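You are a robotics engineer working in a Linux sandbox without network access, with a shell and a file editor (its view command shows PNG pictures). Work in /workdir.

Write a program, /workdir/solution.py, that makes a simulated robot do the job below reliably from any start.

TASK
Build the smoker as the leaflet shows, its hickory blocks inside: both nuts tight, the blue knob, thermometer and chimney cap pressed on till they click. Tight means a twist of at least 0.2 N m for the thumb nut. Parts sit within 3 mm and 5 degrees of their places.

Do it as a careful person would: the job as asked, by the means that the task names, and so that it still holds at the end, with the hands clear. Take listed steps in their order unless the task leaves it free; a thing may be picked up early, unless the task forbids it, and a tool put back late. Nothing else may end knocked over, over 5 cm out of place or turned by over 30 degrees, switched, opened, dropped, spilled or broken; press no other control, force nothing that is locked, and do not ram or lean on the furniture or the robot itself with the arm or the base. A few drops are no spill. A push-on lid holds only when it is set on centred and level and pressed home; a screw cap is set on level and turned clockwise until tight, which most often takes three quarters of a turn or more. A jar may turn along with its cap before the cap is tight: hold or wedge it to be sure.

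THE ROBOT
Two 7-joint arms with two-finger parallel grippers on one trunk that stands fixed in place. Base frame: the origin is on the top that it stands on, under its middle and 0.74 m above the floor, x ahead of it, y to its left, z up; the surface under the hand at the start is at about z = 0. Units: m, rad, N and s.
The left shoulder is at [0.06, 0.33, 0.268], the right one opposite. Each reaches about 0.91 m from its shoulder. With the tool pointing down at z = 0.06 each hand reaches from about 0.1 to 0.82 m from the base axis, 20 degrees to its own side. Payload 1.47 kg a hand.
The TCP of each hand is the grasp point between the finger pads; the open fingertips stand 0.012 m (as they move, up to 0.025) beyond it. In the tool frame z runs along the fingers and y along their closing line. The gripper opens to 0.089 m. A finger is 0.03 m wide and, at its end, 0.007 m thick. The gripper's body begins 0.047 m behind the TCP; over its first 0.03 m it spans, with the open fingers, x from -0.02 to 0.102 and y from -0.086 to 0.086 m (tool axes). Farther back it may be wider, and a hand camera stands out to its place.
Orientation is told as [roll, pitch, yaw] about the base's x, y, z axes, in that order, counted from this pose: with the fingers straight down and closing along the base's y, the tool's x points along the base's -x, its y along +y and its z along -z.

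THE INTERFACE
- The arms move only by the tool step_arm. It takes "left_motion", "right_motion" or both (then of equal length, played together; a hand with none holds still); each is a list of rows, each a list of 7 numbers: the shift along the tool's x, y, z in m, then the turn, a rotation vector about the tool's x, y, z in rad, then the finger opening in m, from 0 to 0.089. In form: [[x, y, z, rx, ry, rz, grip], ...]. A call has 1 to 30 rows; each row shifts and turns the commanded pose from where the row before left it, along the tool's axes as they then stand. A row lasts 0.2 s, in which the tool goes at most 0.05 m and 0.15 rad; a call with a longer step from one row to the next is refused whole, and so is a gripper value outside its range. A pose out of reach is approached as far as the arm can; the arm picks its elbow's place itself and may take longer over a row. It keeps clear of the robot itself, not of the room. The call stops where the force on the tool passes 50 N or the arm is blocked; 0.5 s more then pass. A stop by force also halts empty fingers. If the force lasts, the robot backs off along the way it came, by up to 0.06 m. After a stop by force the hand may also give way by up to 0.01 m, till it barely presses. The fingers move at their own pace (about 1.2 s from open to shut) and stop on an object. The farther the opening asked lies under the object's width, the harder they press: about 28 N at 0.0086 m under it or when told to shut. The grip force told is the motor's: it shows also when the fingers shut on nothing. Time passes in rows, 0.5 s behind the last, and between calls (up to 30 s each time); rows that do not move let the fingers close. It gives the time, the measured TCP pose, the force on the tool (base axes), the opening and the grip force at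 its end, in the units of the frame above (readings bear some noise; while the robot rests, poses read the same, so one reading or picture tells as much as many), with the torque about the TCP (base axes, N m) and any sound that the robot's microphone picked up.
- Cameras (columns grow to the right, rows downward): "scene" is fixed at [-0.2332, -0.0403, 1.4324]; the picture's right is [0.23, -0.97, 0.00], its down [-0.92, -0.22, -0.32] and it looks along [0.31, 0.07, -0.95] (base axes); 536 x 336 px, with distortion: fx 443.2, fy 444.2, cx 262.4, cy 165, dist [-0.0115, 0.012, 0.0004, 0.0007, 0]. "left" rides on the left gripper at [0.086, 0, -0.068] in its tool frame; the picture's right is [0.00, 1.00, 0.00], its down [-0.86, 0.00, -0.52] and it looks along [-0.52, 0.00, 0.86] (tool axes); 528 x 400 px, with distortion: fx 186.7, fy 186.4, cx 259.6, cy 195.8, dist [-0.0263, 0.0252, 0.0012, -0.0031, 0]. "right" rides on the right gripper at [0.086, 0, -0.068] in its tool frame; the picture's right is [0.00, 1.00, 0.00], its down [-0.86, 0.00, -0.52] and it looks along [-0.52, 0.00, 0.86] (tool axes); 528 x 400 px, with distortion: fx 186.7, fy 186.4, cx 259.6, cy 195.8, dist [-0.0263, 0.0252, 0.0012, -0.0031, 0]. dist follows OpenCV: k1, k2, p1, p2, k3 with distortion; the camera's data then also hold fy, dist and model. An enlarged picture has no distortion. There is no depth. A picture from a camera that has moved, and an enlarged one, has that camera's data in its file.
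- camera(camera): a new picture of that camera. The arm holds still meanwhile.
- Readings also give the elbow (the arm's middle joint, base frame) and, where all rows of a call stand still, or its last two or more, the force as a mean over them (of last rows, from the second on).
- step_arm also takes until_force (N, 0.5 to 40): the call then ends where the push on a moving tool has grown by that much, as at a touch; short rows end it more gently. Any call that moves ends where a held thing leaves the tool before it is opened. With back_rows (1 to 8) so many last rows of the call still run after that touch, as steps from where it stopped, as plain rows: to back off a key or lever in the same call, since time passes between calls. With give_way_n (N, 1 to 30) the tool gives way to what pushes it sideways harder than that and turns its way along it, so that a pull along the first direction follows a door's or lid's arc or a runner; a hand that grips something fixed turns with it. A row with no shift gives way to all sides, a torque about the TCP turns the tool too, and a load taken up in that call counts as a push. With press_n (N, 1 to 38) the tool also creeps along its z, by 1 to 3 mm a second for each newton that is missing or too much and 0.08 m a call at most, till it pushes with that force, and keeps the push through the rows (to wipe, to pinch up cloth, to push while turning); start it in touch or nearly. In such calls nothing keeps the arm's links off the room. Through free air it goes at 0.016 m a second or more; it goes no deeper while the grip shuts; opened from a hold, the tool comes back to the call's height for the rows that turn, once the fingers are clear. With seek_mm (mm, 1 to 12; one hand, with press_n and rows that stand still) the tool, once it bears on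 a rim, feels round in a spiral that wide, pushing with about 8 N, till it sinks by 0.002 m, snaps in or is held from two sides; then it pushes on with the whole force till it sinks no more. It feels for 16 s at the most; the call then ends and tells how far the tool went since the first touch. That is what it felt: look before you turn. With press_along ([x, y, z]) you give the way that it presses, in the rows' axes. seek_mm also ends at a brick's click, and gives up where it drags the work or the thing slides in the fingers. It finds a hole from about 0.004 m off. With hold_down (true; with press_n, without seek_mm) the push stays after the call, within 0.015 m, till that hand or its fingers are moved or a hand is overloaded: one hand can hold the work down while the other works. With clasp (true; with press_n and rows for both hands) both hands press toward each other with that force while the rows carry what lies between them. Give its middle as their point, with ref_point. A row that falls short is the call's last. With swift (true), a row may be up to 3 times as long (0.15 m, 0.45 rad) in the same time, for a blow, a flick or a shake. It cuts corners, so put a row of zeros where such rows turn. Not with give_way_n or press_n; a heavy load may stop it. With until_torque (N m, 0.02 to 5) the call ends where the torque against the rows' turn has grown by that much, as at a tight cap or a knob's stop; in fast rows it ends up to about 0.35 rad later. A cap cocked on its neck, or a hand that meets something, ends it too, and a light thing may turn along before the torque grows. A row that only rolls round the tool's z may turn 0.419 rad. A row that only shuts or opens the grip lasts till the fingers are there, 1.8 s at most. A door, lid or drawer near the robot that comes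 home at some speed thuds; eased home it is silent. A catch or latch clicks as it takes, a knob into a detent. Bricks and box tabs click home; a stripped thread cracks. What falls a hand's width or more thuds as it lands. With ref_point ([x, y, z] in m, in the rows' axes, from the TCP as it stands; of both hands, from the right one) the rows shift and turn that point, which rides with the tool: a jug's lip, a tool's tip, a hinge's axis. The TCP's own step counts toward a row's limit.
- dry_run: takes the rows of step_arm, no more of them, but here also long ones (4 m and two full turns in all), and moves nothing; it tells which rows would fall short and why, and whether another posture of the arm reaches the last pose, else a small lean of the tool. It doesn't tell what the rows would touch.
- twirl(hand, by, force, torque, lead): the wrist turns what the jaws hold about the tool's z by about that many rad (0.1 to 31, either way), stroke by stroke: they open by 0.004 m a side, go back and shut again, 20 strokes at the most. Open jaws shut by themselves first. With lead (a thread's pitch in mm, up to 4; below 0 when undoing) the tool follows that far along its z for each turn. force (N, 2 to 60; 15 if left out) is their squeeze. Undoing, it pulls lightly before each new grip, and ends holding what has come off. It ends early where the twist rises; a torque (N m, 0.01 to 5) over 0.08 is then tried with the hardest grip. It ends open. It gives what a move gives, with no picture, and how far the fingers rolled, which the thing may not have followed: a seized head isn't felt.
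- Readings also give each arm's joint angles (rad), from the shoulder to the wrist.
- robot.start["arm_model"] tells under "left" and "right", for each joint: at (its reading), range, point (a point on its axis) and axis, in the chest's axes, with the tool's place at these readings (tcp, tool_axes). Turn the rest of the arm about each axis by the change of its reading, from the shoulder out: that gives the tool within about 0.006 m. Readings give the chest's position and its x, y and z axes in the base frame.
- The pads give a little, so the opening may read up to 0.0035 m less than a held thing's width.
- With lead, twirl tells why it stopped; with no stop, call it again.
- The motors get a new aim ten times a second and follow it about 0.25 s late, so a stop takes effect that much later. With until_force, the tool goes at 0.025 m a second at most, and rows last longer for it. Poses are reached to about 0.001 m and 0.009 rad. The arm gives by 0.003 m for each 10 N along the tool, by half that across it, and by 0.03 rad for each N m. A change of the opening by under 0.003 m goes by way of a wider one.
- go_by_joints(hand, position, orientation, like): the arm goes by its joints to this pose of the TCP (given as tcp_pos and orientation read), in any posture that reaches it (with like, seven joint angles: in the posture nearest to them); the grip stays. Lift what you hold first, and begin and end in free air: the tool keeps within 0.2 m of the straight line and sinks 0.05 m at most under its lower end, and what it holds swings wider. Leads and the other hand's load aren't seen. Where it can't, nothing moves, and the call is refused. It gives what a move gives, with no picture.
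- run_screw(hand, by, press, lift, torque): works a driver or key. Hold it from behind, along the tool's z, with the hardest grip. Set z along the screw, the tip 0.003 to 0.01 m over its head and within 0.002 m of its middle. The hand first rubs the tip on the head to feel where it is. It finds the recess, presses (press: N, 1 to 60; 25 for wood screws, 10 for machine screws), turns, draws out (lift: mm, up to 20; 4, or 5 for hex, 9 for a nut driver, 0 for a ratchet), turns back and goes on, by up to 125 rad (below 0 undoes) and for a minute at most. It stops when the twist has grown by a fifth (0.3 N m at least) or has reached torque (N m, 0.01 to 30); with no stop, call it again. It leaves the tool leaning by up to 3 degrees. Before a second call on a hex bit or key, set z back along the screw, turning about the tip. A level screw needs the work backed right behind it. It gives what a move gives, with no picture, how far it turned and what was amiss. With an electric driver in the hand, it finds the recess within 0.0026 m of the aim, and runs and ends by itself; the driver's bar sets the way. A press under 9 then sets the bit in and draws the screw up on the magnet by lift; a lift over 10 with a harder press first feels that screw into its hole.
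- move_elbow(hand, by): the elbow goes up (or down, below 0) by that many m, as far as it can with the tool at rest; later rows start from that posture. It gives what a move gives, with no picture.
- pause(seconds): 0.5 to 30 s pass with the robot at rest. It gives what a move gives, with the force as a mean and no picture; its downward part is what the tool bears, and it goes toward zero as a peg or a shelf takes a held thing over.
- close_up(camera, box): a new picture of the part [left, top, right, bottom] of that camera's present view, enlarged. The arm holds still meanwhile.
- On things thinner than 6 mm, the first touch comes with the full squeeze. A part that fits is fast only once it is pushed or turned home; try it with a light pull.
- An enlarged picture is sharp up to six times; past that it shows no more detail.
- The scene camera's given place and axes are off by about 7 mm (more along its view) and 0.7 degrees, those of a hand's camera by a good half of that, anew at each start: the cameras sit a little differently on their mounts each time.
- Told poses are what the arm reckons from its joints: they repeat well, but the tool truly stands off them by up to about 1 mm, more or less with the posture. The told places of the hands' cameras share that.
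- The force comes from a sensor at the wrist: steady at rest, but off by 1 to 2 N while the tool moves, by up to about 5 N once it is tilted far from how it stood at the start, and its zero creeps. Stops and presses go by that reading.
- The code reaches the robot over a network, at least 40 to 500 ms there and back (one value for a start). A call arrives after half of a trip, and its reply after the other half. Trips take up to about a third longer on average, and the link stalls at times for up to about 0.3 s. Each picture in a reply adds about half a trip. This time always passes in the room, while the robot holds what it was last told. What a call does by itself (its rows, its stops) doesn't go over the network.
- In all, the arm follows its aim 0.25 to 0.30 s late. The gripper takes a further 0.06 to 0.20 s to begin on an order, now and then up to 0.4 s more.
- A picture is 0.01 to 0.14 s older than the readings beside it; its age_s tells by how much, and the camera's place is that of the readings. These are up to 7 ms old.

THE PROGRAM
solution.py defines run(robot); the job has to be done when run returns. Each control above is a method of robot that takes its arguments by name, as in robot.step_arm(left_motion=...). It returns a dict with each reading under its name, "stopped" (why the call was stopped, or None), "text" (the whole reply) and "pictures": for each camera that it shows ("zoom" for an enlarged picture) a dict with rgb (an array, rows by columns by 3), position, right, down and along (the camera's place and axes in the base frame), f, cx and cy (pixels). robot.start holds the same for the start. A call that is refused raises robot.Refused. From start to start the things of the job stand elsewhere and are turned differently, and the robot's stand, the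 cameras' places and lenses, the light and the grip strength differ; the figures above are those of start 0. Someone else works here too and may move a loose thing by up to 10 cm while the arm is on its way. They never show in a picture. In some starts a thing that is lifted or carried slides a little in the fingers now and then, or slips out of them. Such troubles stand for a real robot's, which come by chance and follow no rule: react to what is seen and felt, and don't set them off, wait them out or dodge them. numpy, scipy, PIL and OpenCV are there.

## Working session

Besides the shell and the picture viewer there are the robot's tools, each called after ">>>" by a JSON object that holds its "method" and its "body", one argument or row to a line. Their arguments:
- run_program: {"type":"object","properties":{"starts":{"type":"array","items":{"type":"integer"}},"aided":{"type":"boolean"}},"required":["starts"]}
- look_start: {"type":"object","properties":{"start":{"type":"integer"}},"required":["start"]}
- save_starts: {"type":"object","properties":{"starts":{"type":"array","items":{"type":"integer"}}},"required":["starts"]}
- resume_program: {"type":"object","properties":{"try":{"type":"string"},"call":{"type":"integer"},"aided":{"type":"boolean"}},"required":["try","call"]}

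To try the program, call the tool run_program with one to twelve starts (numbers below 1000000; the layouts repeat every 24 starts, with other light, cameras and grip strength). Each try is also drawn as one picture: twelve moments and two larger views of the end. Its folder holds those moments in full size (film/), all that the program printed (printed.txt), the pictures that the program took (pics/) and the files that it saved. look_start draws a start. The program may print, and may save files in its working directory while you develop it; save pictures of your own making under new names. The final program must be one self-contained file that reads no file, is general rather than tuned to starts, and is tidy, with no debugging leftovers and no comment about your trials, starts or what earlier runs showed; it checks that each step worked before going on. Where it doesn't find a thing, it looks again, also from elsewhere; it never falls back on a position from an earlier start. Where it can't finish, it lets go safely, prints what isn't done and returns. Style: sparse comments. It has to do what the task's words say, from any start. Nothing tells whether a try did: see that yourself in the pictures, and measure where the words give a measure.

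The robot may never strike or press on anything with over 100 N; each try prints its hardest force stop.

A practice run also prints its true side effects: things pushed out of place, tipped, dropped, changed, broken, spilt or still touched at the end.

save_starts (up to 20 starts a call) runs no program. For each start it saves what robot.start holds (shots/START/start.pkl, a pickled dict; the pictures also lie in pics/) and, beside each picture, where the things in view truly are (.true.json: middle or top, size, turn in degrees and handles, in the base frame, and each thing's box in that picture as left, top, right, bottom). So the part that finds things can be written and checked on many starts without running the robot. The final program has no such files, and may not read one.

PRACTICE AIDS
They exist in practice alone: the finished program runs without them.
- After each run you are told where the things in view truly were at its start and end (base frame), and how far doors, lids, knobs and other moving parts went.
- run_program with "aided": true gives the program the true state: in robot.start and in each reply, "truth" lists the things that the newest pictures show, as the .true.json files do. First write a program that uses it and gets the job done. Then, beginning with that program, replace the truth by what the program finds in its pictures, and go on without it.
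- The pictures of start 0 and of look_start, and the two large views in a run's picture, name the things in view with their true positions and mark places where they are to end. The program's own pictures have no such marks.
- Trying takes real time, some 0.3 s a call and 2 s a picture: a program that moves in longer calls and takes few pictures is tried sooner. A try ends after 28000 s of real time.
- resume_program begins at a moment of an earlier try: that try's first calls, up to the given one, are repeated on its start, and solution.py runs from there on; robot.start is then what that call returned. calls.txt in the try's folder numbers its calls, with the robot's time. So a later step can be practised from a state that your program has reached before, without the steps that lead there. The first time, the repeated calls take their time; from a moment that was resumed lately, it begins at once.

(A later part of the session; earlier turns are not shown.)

>>> {"method": "run_program", "body": {
  "starts": [27,28,29,30,31,32,33,34,35,36,37],
  "aided": true
}}

```text
start 27: the program ran to its end; ended at 82 s after 63 calls; force stops 0; side effects: none; picture: runs/010_start27/film.png
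truly, at the start (base frame, m): smoker firebox middle [0.226, -0.027, 0.024], turned -91.0 degrees; wood pan middle [0.376, -0.091, 0.009], turned -87.0 degrees; hickory block middle [0.329, -0.218, 0.014], turned 0.0 degrees; hickory block middle [0.184, -0.403, 0.014], turned 89.0 degrees; hickory block middle [0.266, -0.15, 0.014], turned -89.0 degrees; hickory block middle [0.213, -0.308, 0.014], turned 88.0 degrees; smoker body middle [0.418, -0.33, 0.035], turned -172.0 degrees; drip pan middle [0.462, -0.069, 0.015], turned -81.0 degrees; half grate middle [0.378, 0.288, 0.012], turned -93.0 degrees; half grate middle [0.425, 0.16, 0.012], turned -93.0 degrees; smoker lid middle [0.234, 0.278, 0.033], turned -87.0 degrees; handle spacer middle [0.508, 0.291, 0.01], turned -21.0 degrees; handle spacer middle [0.115, 0.222, 0.01], turned -101.0 degrees; wooden handle bar middle [0.008, -0.136, 0.006], turned 51.0 degrees; chimney pipe middle [0.059, 0.132, 0.028], turned 41.0 degrees; thumb nut middle [0.369, 0.077, 0.008], turned -52.0 degrees
truly, at the end (base frame, m): smoker firebox middle [0.226, -0.027, 0.024], turned -91.0 degrees; wood pan middle [0.376, -0.091, 0.009], turned -87.0 degrees; hickory block middle [0.329, -0.218, 0.014], turned 0.0 degrees; hickory block middle [0.184, -0.403, 0.014], turned 89.0 degrees; hickory block middle [0.266, -0.15, 0.014], turned -89.0 degrees; hickory block middle [0.213, -0.308, 0.014], turned 88.0 degrees; smoker body middle [0.418, -0.33, 0.035], turned -172.0 degrees; drip pan middle [0.462, -0.069, 0.015], turned -81.0 degrees; half grate middle [0.378, 0.288, 0.012], turned -93.0 degrees; half grate middle [0.425, 0.16, 0.012], turned -93.0 degrees; smoker lid middle [0.234, 0.278, 0.033], turned -87.0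 degrees; handle spacer middle [0.508, 0.291, 0.01], turned -21.0 degrees; handle spacer middle [0.115, 0.222, 0.01], turned -101.0 degrees; wooden handle bar middle [0.008, -0.136, 0.006], turned 51.0 degrees; chimney pipe middle [0.059, 0.132, 0.028], turned 41.0 degrees; thumb nut middle [0.369, 0.077, 0.008], turned -52.0 degrees
right 0.22 0.12 it found no way there; nothing moved

start 28: the program ran to its end; ended at 78 s after 63 calls; force stops 0; side effects: none; picture: runs/010_start28/film.png
truly, at the start (base frame, m): smoker firebox middle [0.288, 0.125, 0.024], turned -90.0 degrees; wood pan middle [0.426, 0.02, 0.009], turned -95.0 degrees; hickory block middle [0.267, -0.089, 0.014], turned -60.0 degrees; hickory block middle [0.12, 0.163, 0.014], turned 13.0 degrees; hickory block middle [0.602, -0.059, 0.014], turned -11.0 degrees; hickory block middle [0.155, 0.05, 0.014], turned 151.0 degrees; smoker body middle [0.427, -0.167, 0.035], turned -82.0 degrees; drip pan middle [0.508, 0.035, 0.015], turned -93.0 degrees; half grate middle [0.464, 0.455, 0.012], turned -86.0 degrees; half grate middle [0.422, 0.351, 0.012], turned -89.0 degrees; smoker lid middle [0.281, 0.359, 0.033], turned -90.0 degrees; handle spacer middle [0.134, 0.238, 0.01], turned -119.0 degrees; handle spacer middle [0.179, 0.369, 0.01], turned 43.0 degrees; wooden handle bar middle [0.155, -0.218, 0.006], turned -7.0 degrees; chimney pipe middle [0.531, 0.346, 0.028], turned 21.0 degrees; thumb nut middle [0.441, 0.141, 0.008], turned 149.0 degrees
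truly, at the end (base frame, m): smoker firebox middle [0.288, 0.125, 0.024], turned -90.0 degrees; wood pan middle [0.426, 0.02, 0.009], turned -95.0 degrees; hickory block middle [0.267, -0.089, 0.014], turned -60.0 degrees; hickory block middle [0.12, 0.163, 0.014], turned 13.0 degrees; hickory block middle [0.602, -0.059, 0.014], turned -11.0 degrees; hickory block middle [0.155, 0.05, 0.014], turned 151.0 degrees; smoker body middle [0.427, -0.167, 0.035], turned -82.0 degrees; drip pan middle [0.508, 0.035, 0.015], turned -93.0 degrees; half grate middle [0.464, 0.455, 0.012], turned -86.0 degrees; half grate middle [0.422, 0.351, 0.012], turned -89.0 degrees; smoker lid middle [0.281, 0.359, 0.033], turned -90.0 degrees; handle spacer middle [0.134, 0.238, 0.01], turned -119.0 degrees; handle spacer middle [0.179, 0.369, 0.01], turned 43.0 degrees; wooden handle bar middle [0.155, -0.218, 0.006], turned -7.0 degrees; chimney pipe middle [0.531, 0.346, 0.028], turned 21.0 degrees; thumb nut middle [0.441, 0.141, 0.008], turned 149.0 degrees
right 0.22 0.12 it found no way there; nothing moved

start 29: the program ran to its end; ended at 82 s after 63 calls; force stops 0; side effects: none; picture: runs/010_start29/film.png
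truly, at the start (base frame, m): smoker firebox middle [0.296, 0.018, 0.024], turned -90.0 degrees; wood pan middle [0.44, -0.07, 0.009], turned -90.0 degrees; hickory block middle [0.262, -0.226, 0.014], turned 33.0 degrees; hickory block middle [0.358, -0.123, 0.014], turned -129.0 degrees; hickory block middle [0.264, 0.168, 0.014], turned 68.0 degrees; hickory block middle [0.13, 0.051, 0.014], turned -79.0 degrees; smoker body middle [0.552, -0.24, 0.035], turned 3.0 degrees; drip pan middle [0.513, -0.075, 0.015], turned -90.0 degrees; half grate middle [0.475, 0.412, 0.012], turned 53.0 degrees; half grate middle [0.478, 0.278, 0.012], turned 84.0 degrees; smoker lid middle [0.254, 0.355, 0.033], turned 95.0 degrees; handle spacer middle [0.226, 0.224, 0.01], turned -99.0 degrees; handle spacer middle [0.279, -0.159, 0.01], turned 98.0 degrees; wooden handle bar middle [0.258, -0.329, 0.006], turned -17.0 degrees; chimney pipe middle [0.453, 0.057, 0.028], turned 105.0 degrees; thumb nut middle [0.176, -0.036, 0.008], turned 20.0 degrees
truly, at the end (base frame, m): smoker firebox middle [0.296, 0.018, 0.024], turned -90.0 degrees; wood pan middle [0.44, -0.07, 0.009], turned -90.0 degrees; hickory block middle [0.262, -0.226, 0.014], turned 33.0 degrees; hickory block middle [0.358, -0.123, 0.014], turned -129.0 degrees; hickory block middle [0.264, 0.168, 0.014], turned 68.0 degrees; hickory block middle [0.13, 0.051, 0.014], turned -79.0 degrees; smoker body middle [0.552, -0.24, 0.035], turned 3.0 degrees; drip pan middle [0.513, -0.075, 0.015], turned -90.0 degrees; half grate middle [0.475, 0.412, 0.012], turned 53.0 degrees; half grate middle [0.478, 0.278, 0.012], turned 84.0 degrees; smoker lid middle [0.254, 0.355, 0.033], turned 95.0 degrees;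 handle spacer middle [0.226, 0.224, 0.01], turned -99.0 degrees; handle spacer middle [0.279, -0.159, 0.01], turned 98.0 degrees; wooden handle bar middle [0.258, -0.329, 0.006], turned -17.0 degrees; chimney pipe middle [0.453, 0.057, 0.028], turned 105.0 degrees; thumb nut middle [0.176, -0.036, 0.008], turned 20.0 degrees
right 0.22 0.12 it found no way there; nothing moved

start 30: the program ran to its end; ended at 85 s after 63 calls; force stops 0; side effects: none; picture: runs/010_start30/film.png
truly, at the start (base frame, m): smoker firebox middle [0.294, 0.317, 0.024], turned -88.0 degrees; wood pan middle [0.434, 0.234, 0.009], turned -87.0 degrees; hickory block middle [0.218, 0.188, 0.014], turned -98.0 degrees; hickory block middle [0.144, 0.278, 0.014], turned 168.0 degrees; hickory block middle [0.536, 0.06, 0.014], turned 28.0 degrees; hickory block middle [0.133, 0.132, 0.014], turned 11.0 degrees; smoker body middle [0.429, 0.024, 0.035], turned -91.0 degrees; drip pan middle [0.513, 0.225, 0.015], turned -90.0 degrees; half grate middle [0.418, 0.67, 0.012], turned -92.0 degrees; half grate middle [0.394, 0.529, 0.012], turned 138.0 degrees; smoker lid middle [0.128, 0.611, 0.033], turned -170.0 degrees; handle spacer middle [0.434, 0.342, 0.01], turned -134.0 degrees; handle spacer middle [0.499, 0.605, 0.01], turned 82.0 degrees; wooden handle bar middle [0.241, 0.068, 0.006], turned -103.0 degrees; thumb nut middle [0.092, 0.218, 0.008], turned 142.0 degrees; thumb nut middle [0.523, 0.399, 0.008], turned 144.0 degrees
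truly, at the end (base frame, m): smoker firebox middle [0.294, 0.317, 0.024], turned -88.0 degrees; wood pan middle [0.434, 0.234, 0.009], turned -87.0 degrees; hickory block middle [0.218, 0.188, 0.014], turned -98.0 degrees; hickory block middle [0.144, 0.278, 0.014], turned 168.0 degrees; hickory block middle [0.536, 0.06, 0.014], turned 28.0 degrees; hickory block middle [0.133, 0.132, 0.014], turned 11.0 degrees; smoker body middle [0.429, 0.024, 0.035], turned -91.0 degrees; drip pan middle [0.513, 0.225, 0.015], turned -90.0 degrees; half grate middle [0.418, 0.67, 0.012], turned -92.0 degrees; half grate middle [0.394, 0.529, 0.012], turned 138.0 degrees; smoker lid middle [0.128, 0.611, 0.033], turned -170.0 degrees; handle spacer middle [0.434, 0.342, 0.01], turned -134.0 degrees; handle spacer middle [0.499, 0.605, 0.01], turned 82.0 degrees; wooden handle bar middle [0.241, 0.068, 0.006], turned -103.0 degrees; thumb nut middle [0.092, 0.218, 0.008], turned 142.0 degrees; thumb nut middle [0.523, 0.399, 0.008], turned 144.0 degrees
right 0.22 0.12 it found no way there; nothing moved

start 31: the program ran to its end; ended at 97 s after 63 calls; force stops 0; side effects: none; picture: runs/010_start31/film.png
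truly, at the start (base frame, m): smoker firebox middle [0.288, 0.125, 0.024], turned -90.0 degrees; wood pan middle [0.421, 0.014, 0.009], turned -96.0 degrees; hickory block middle [0.181, -0.213, 0.014], turned 117.0 degrees; hickory block middle [0.278, -0.039, 0.014], turned 158.0 degrees; hickory block middle [0.188, -0.095, 0.014], turned 50.0 degrees; hickory block middle [0.295, 0.252, 0.014], turned -113.0 degrees; smoker body middle [0.498, -0.171, 0.035], turned 99.0 degrees; drip pan middle [0.505, 0.02, 0.015], turned -92.0 degrees; half grate middle [0.413, 0.485, 0.012], turned -89.0 degrees; half grate middle [0.431, 0.351, 0.012], turned -93.0 degrees; smoker lid middle [0.269, 0.436, 0.033], turned 93.0 degrees; handle spacer middle [0.585, 0.429, 0.01], turned -89.0 degrees; handle spacer middle [0.425, 0.138, 0.01], turned 156.0 degrees; wooden handle bar middle [0.319, -0.165, 0.006], turned 48.0 degrees; chimney pipe middle [0.478, 0.218, 0.028], turned -86.0 degrees; chimney cap middle [0.404, 0.256, 0.015], turned -166.0 degrees
truly, at the end (base frame, m): smoker firebox middle [0.288, 0.125, 0.024], turned -90.0 degrees; wood pan middle [0.421, 0.014, 0.009], turned -96.0 degrees; hickory block middle [0.181, -0.213, 0.014], turned 117.0 degrees; hickory block middle [0.278, -0.039, 0.014], turned 158.0 degrees; hickory block middle [0.188, -0.095, 0.014], turned 50.0 degrees; hickory block middle [0.295, 0.252, 0.014], turned -113.0 degrees; smoker body middle [0.498, -0.171, 0.035], turned 99.0 degrees; drip pan middle [0.505, 0.02, 0.015], turned -92.0 degrees; half grate middle [0.413, 0.485, 0.012], turned -89.0 degrees; half grate middle [0.431, 0.351, 0.012], turned -93.0 degrees; smoker lid middle [0.269, 0.436, 0.033], turned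 93.0 degrees; handle spacer middle [0.585, 0.429, 0.01], turned -89.0 degrees; handle spacer middle [0.425, 0.138, 0.01], turned 156.0 degrees; wooden handle bar middle [0.319, -0.165, 0.006], turned 48.0 degrees; chimney pipe middle [0.478, 0.218, 0.028], turned -86.0 degrees; chimney cap middle [0.404, 0.256, 0.015], turned -166.0 degrees
right 0.22 0.12 it found no way there; nothing moved

start 32: the program ran to its end; ended at 77 s after 63 calls; force stops 0; side effects: none; picture: runs/010_start32/film.png
truly, at the start (base frame, m): smoker firebox middle [0.288, 0.325, 0.024], turned -90.0 degrees; wood pan middle [0.418, 0.28, 0.009], turned 90.0 degrees; hickory block middle [0.106, 0.148, 0.014], turned -139.0 degrees; hickory block middle [0.597, 0.03, 0.014], turned -71.0 degrees; hickory block middle [0.264, 0.013, 0.014], turned -75.0 degrees; hickory block middle [0.127, 0.028, 0.014], turned -15.0 degrees; smoker body middle [0.42, 0.022, 0.035], turned -92.0 degrees; drip pan middle [0.491, 0.228, 0.015], turned -91.0 degrees; half grate middle [0.395, 0.667, 0.012], turned -82.0 degrees; half grate middle [0.419, 0.495, 0.012], turned -92.0 degrees; smoker lid middle [0.173, 0.626, 0.033], turned 7.0 degrees; handle spacer middle [0.401, 0.392, 0.01], turned -120.0 degrees; handle spacer middle [0.525, 0.372, 0.01], turned 143.0 degrees; wooden handle bar middle [0.33, -0.011, 0.006], turned -91.0 degrees; chimney pipe middle [0.083, 0.466, 0.028], turned 158.0 degrees; thumb nut middle [0.447, 0.414, 0.008], turned -110.0 degrees
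truly, at the end (base frame, m): smoker firebox middle [0.288, 0.325, 0.024], turned -90.0 degrees; wood pan middle [0.418, 0.28, 0.009], turned 90.0 degrees; hickory block middle [0.106, 0.148, 0.014], turned -139.0 degrees; hickory block middle [0.597, 0.03, 0.014], turned -71.0 degrees; hickory block middle [0.264, 0.013, 0.014], turned -75.0 degrees; hickory block middle [0.127, 0.028, 0.014], turned -15.0 degrees; smoker body middle [0.42, 0.022, 0.035], turned -92.0 degrees; drip pan middle [0.491, 0.228, 0.015], turned -91.0 degrees; half grate middle [0.395, 0.667, 0.012], turned -82.0 degrees; half grate middle [0.419, 0.495, 0.012], turned -92.0 degrees; smoker lid middle [0.173, 0.626, 0.033], turned 7.0 degrees; handle spacer middle [0.401, 0.392, 0.01], turned -120.0 degrees; handle spacer middle [0.525, 0.372, 0.01], turned 143.0 degrees; wooden handle bar middle [0.33, -0.011, 0.006], turned -91.0 degrees; chimney pipe middle [0.083, 0.466, 0.028], turned 158.0 degrees; thumb nut middle [0.447, 0.414, 0.008], turned -110.0 degrees
right 0.22 0.12 it found no way there; nothing moved

start 33: the program ran to its end; ended at 80 s after 63 calls; force stops 0; side effects: none; picture: runs/010_start33/film.png
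truly, at the start (base frame, m): smoker firebox middle [0.292, 0.241, 0.024], turned -90.0 degrees; wood pan middle [0.43, 0.135, 0.009], turned -90.0 degrees; hickory block middle [0.222, -0.048, 0.014], turned -124.0 degrees; hickory block middle [0.267, 0.015, 0.014], turned -31.0 degrees; hickory block middle [0.14, 0.09, 0.014], turned -73.0 degrees; hickory block middle [0.261, 0.085, 0.014], turned 52.0 degrees; smoker body middle [0.406, -0.081, 0.035], turned -91.0 degrees; drip pan middle [0.506, 0.116, 0.015], turned -89.0 degrees; half grate middle [0.43, 0.569, 0.012], turned -77.0 degrees; half grate middle [0.387, 0.441, 0.012], turned -106.0 degrees; smoker lid middle [0.203, 0.559, 0.033], turned 161.0 degrees; handle spacer middle [0.187, 0.393, 0.01], turned 26.0 degrees; wooden handle bar middle [0.362, 0.081, 0.006], turned -104.0 degrees; chimney pipe middle [0.493, 0.376, 0.028], turned 143.0 degrees; thumb nut middle [0.519, 0.468, 0.008], turned 49.0 degrees; thumb nut middle [0.231, 0.381, 0.008], turned 84.0 degrees
truly, at the end (base frame, m): smoker firebox middle [0.292, 0.241, 0.024], turned -90.0 degrees; wood pan middle [0.43, 0.135, 0.009], turned -90.0 degrees; hickory block middle [0.222, -0.048, 0.014], turned -124.0 degrees; hickory block middle [0.267, 0.015, 0.014], turned -31.0 degrees; hickory block middle [0.14, 0.09, 0.014], turned -73.0 degrees; hickory block middle [0.261, 0.085, 0.014], turned 52.0 degrees; smoker body middle [0.406, -0.081, 0.035], turned -91.0 degrees; drip pan middle [0.506, 0.116, 0.015], turned -89.0 degrees; half grate middle [0.43, 0.569, 0.012], turned -77.0 degrees; half grate middle [0.387, 0.441, 0.012], turned -106.0 degrees; smoker lid middle [0.203, 0.559, 0.033], turned 161.0 degrees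; handle spacer middle [0.187, 0.393, 0.01], turned 26.0 degrees; wooden handle bar middle [0.362, 0.081, 0.006], turned -104.0 degrees; chimney pipe middle [0.493, 0.376, 0.028], turned 143.0 degrees; thumb nut middle [0.519, 0.468, 0.008], turned 49.0 degrees; thumb nut middle [0.231, 0.381, 0.008], turned 84.0 degrees
right 0.22 0.12 it found no way there; nothing moved

start 34: the program ran to its end; ended at 99 s after 63 calls; force stops 0; side effects: none; picture: runs/010_start34/film.png
truly, at the start (base frame, m): smoker firebox middle [0.272, 0.074, 0.024], turned -105.0 degrees; wood pan middle [0.433, -0.085, 0.009], turned -89.0 degrees; hickory block middle [0.09, -0.169, 0.014], turned -64.0 degrees; hickory block middle [0.165, -0.126, 0.014], turned 41.0 degrees; hickory block middle [0.305, -0.068, 0.014], turned 107.0 degrees; hickory block middle [0.473, 0.054, 0.014], turned -21.0 degrees; smoker body middle [0.432, -0.275, 0.035], turned -86.0 degrees; drip pan middle [0.513, -0.082, 0.015], turned -92.0 degrees; half grate middle [0.425, 0.36, 0.012], turned -90.0 degrees; half grate middle [0.486, 0.241, 0.012], turned 178.0 degrees; smoker lid middle [0.244, 0.301, 0.033], turned -156.0 degrees; handle spacer middle [0.424, 0.013, 0.01], turned 139.0 degrees; handle spacer middle [0.127, 0.163, 0.01], turned -20.0 degrees; wooden handle bar middle [0.207, -0.213, 0.006], turned -55.0 degrees; chimney pipe middle [0.424, 0.139, 0.028], turned 41.0 degrees; thumb nut middle [0.42, 0.073, 0.008], turned -71.0 degrees
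truly, at the end (base frame, m): smoker firebox middle [0.272, 0.074, 0.024], turned -105.0 degrees; wood pan middle [0.433, -0.085, 0.009], turned -89.0 degrees; hickory block middle [0.09, -0.169, 0.014], turned -64.0 degrees; hickory block middle [0.165, -0.126, 0.014], turned 41.0 degrees; hickory block middle [0.305, -0.068, 0.014], turned 107.0 degrees; hickory block middle [0.473, 0.054, 0.014], turned -21.0 degrees; smoker body middle [0.432, -0.275, 0.035], turned -86.0 degrees; drip pan middle [0.513, -0.082, 0.015], turned -92.0 degrees; half grate middle [0.425, 0.36, 0.012], turned -90.0 degrees; half grate middle [0.486, 0.241, 0.012], turned 178.0 degrees; smoker lid middle [0.244, 0.301, 0.033], turned -156.0 degrees; handle spacer middle [0.424, 0.013, 0.01], turned 139.0 degrees; handle spacer middle [0.127, 0.163, 0.01], turned -20.0 degrees; wooden handle bar middle [0.207, -0.213, 0.006], turned -55.0 degrees; chimney pipe middle [0.424, 0.139, 0.028], turned 41.0 degrees; thumb nut middle [0.42, 0.073, 0.008], turned -71.0 degrees
right 0.22 0.12 it found no way there; nothing moved

start 35: the program ran to its end; ended at 69 s after 63 calls; force stops 0; side effects: none; picture: runs/010_start35/film.png
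truly, at the start (base frame, m): smoker firebox middle [0.298, 0.146, 0.024], turned -91.0 degrees; wood pan middle [0.43, 0.035, 0.009], turned -90.0 degrees; hickory block middle [0.081, 0.036, 0.014], turned -76.0 degrees; hickory block middle [0.335, -0.009, 0.014], turned 166.0 degrees; hickory block middle [0.137, -0.024, 0.014], turned 133.0 degrees; hickory block middle [0.094, 0.162, 0.014], turned -160.0 degrees; smoker body middle [0.562, -0.196, 0.035], turned -171.0 degrees; drip pan middle [0.513, 0.025, 0.015], turned -90.0 degrees; half grate middle [0.508, 0.483, 0.012], turned 130.0 degrees; half grate middle [0.484, 0.341, 0.012], turned -103.0 degrees; smoker lid middle [0.261, 0.401, 0.033], turned -91.0 degrees; handle spacer middle [0.179, 0.249, 0.01], turned 120.0 degrees; handle spacer middle [0.517, 0.243, 0.01], turned -18.0 degrees; wooden handle bar middle [0.304, -0.127, 0.006], turned -75.0 degrees; chimney pipe middle [0.237, -0.01, 0.028], turned -30.0 degrees; thumb nut middle [0.137, 0.413, 0.008], turned 119.0 degrees
truly, at the end (base frame, m): smoker firebox middle [0.298, 0.146, 0.024], turned -91.0 degrees; wood pan middle [0.43, 0.035, 0.009], turned -90.0 degrees; hickory block middle [0.081, 0.036, 0.014], turned -76.0 degrees; hickory block middle [0.335, -0.009, 0.014], turned 166.0 degrees; hickory block middle [0.137, -0.024, 0.014], turned 133.0 degrees; hickory block middle [0.094, 0.162, 0.014], turned -160.0 degrees; smoker body middle [0.562, -0.196, 0.035], turned -171.0 degrees; drip pan middle [0.513, 0.025, 0.015], turned -90.0 degrees; half grate middle [0.508, 0.483, 0.012], turned 130.0 degrees; half grate middle [0.484, 0.341, 0.012], turned -103.0 degrees; smoker lid middle [0.261, 0.401, 0.033], turned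 -91.0 degrees; handle spacer middle [0.179, 0.249, 0.01], turned 120.0 degrees; handle spacer middle [0.517, 0.243, 0.01], turned -18.0 degrees; wooden handle bar middle [0.304, -0.127, 0.006], turned -75.0 degrees; chimney pipe middle [0.237, -0.01, 0.028], turned -30.0 degrees; thumb nut middle [0.137, 0.413, 0.008], turned 119.0 degrees
right 0.22 0.12 it found no way there; nothing moved

start 36: the program ran to its end; ended at 95 s after 63 calls; force stops 0; side effects: none; picture: runs/010_start36/film.png
truly, at the start (base frame, m): smoker firebox middle [0.299, 0.04, 0.024], turned -89.0 degrees; wood pan middle [0.437, -0.096, 0.009], turned -88.0 degrees; hickory block middle [0.242, -0.344, 0.014], turned 47.0 degrees; hickory block middle [0.083, -0.189, 0.014], turned -144.0 degrees; hickory block middle [0.219, -0.119, 0.014], turned -95.0 degrees; hickory block middle [0.561, -0.258, 0.014], turned 14.0 degrees; smoker body middle [0.415, -0.288, 0.035], turned -88.0 degrees; drip pan middle [0.521, -0.089, 0.015], turned -91.0 degrees; half grate middle [0.443, 0.38, 0.012], turned -161.0 degrees; half grate middle [0.482, 0.238, 0.012], turned 9.0 degrees; smoker lid middle [0.27, 0.321, 0.033], turned -89.0 degrees; handle spacer middle [0.416, 0.078, 0.01], turned 58.0 degrees; handle spacer middle [0.43, 0.147, 0.01], turned -45.0 degrees; wooden handle bar middle [0.291, -0.276, 0.006], turned 2.0 degrees; chimney pipe middle [0.381, 0.259, 0.028], turned 152.0 degrees; thumb nut middle [0.174, 0.227, 0.008], turned -169.0 degrees
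truly, at the end (base frame, m): smoker firebox middle [0.299, 0.04, 0.024], turned -89.0 degrees; wood pan middle [0.437, -0.096, 0.009], turned -88.0 degrees; hickory block middle [0.242, -0.344, 0.014], turned 47.0 degrees; hickory block middle [0.083, -0.189, 0.014], turned -144.0 degrees; hickory block middle [0.219, -0.119, 0.014], turned -95.0 degrees; hickory block middle [0.561, -0.258, 0.014], turned 14.0 degrees; smoker body middle [0.415, -0.288, 0.035], turned -88.0 degrees; drip pan middle [0.521, -0.089, 0.015], turned -91.0 degrees; half grate middle [0.443, 0.38, 0.012], turned -161.0 degrees; half grate middle [0.482, 0.238, 0.012], turned 9.0 degrees; smoker lid middle [0.27, 0.321, 0.033], turned -89.0 degrees; handle spacer middle [0.416, 0.078, 0.01], turned 58.0 degrees; handle spacer middle [0.43, 0.147, 0.01], turned -45.0 degrees; wooden handle bar middle [0.291, -0.276, 0.006], turned 2.0 degrees; chimney pipe middle [0.381, 0.259, 0.028], turned 152.0 degrees; thumb nut middle [0.174, 0.227, 0.008], turned -169.0 degrees
right 0.22 0.12 it found no way there; nothing moved

start 37: the program ran to its end; ended at 70 s after 63 calls; force stops 0; side effects: none; picture: runs/010_start37/film.png
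truly, at the start (base frame, m): smoker firebox middle [0.27, 0.028, 0.024], turned -93.0 degrees; wood pan middle [0.422, -0.055, 0.009], turned -104.0 degrees; hickory block middle [0.117, -0.165, 0.014], turned 73.0 degrees; hickory block middle [0.082, -0.085, 0.014], turned 139.0 degrees; hickory block middle [0.304, -0.25, 0.014], turned 16.0 degrees; hickory block middle [0.279, -0.174, 0.014], turned 130.0 degrees; smoker body middle [0.56, -0.338, 0.035], turned -2.0 degrees; drip pan middle [0.512, -0.047, 0.015], turned -93.0 degrees; half grate middle [0.425, 0.412, 0.012], turned 40.0 degrees; half grate middle [0.486, 0.194, 0.012], turned -175.0 degrees; smoker lid middle [0.245, 0.363, 0.033], turned 4.0 degrees; handle spacer middle [0.172, 0.147, 0.01], turned -176.0 degrees; handle spacer middle [0.109, 0.171, 0.01], turned 9.0 degrees; wooden handle bar middle [0.163, -0.253, 0.006], turned 157.0 degrees; chimney pipe middle [0.444, 0.085, 0.028], turned 114.0 degrees; thumb nut middle [0.298, 0.16, 0.008], turned 113.0 degrees
truly, at the end (base frame, m): smoker firebox middle [0.27, 0.028, 0.024], turned -93.0 degrees; wood pan middle [0.422, -0.055, 0.009], turned -104.0 degrees; hickory block middle [0.117, -0.165, 0.014], turned 73.0 degrees; hickory block middle [0.082, -0.085, 0.014], turned 139.0 degrees; hickory block middle [0.304, -0.25, 0.014], turned 16.0 degrees; hickory block middle [0.279, -0.174, 0.014], turned 130.0 degrees; smoker body middle [0.56, -0.338, 0.035], turned -2.0 degrees; drip pan middle [0.512, -0.047, 0.015], turned -93.0 degrees; half grate middle [0.425, 0.412, 0.012], turned 40.0 degrees; half grate middle [0.486, 0.194, 0.012], turned -175.0 degrees; smoker lid middle [0.245, 0.363, 0.033], turned 4.0 degrees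; handle spacer middle [0.172, 0.147, 0.01], turned -176.0 degrees; handle spacer middle [0.109, 0.171, 0.01], turned 9.0 degrees; wooden handle bar middle [0.163, -0.253, 0.006], turned 157.0 degrees; chimney pipe middle [0.444, 0.085, 0.028], turned 114.0 degrees; thumb nut middle [0.298, 0.16, 0.008], turned 113.0 degrees
right 0.22 0.12 it found no way there; nothing moved
```

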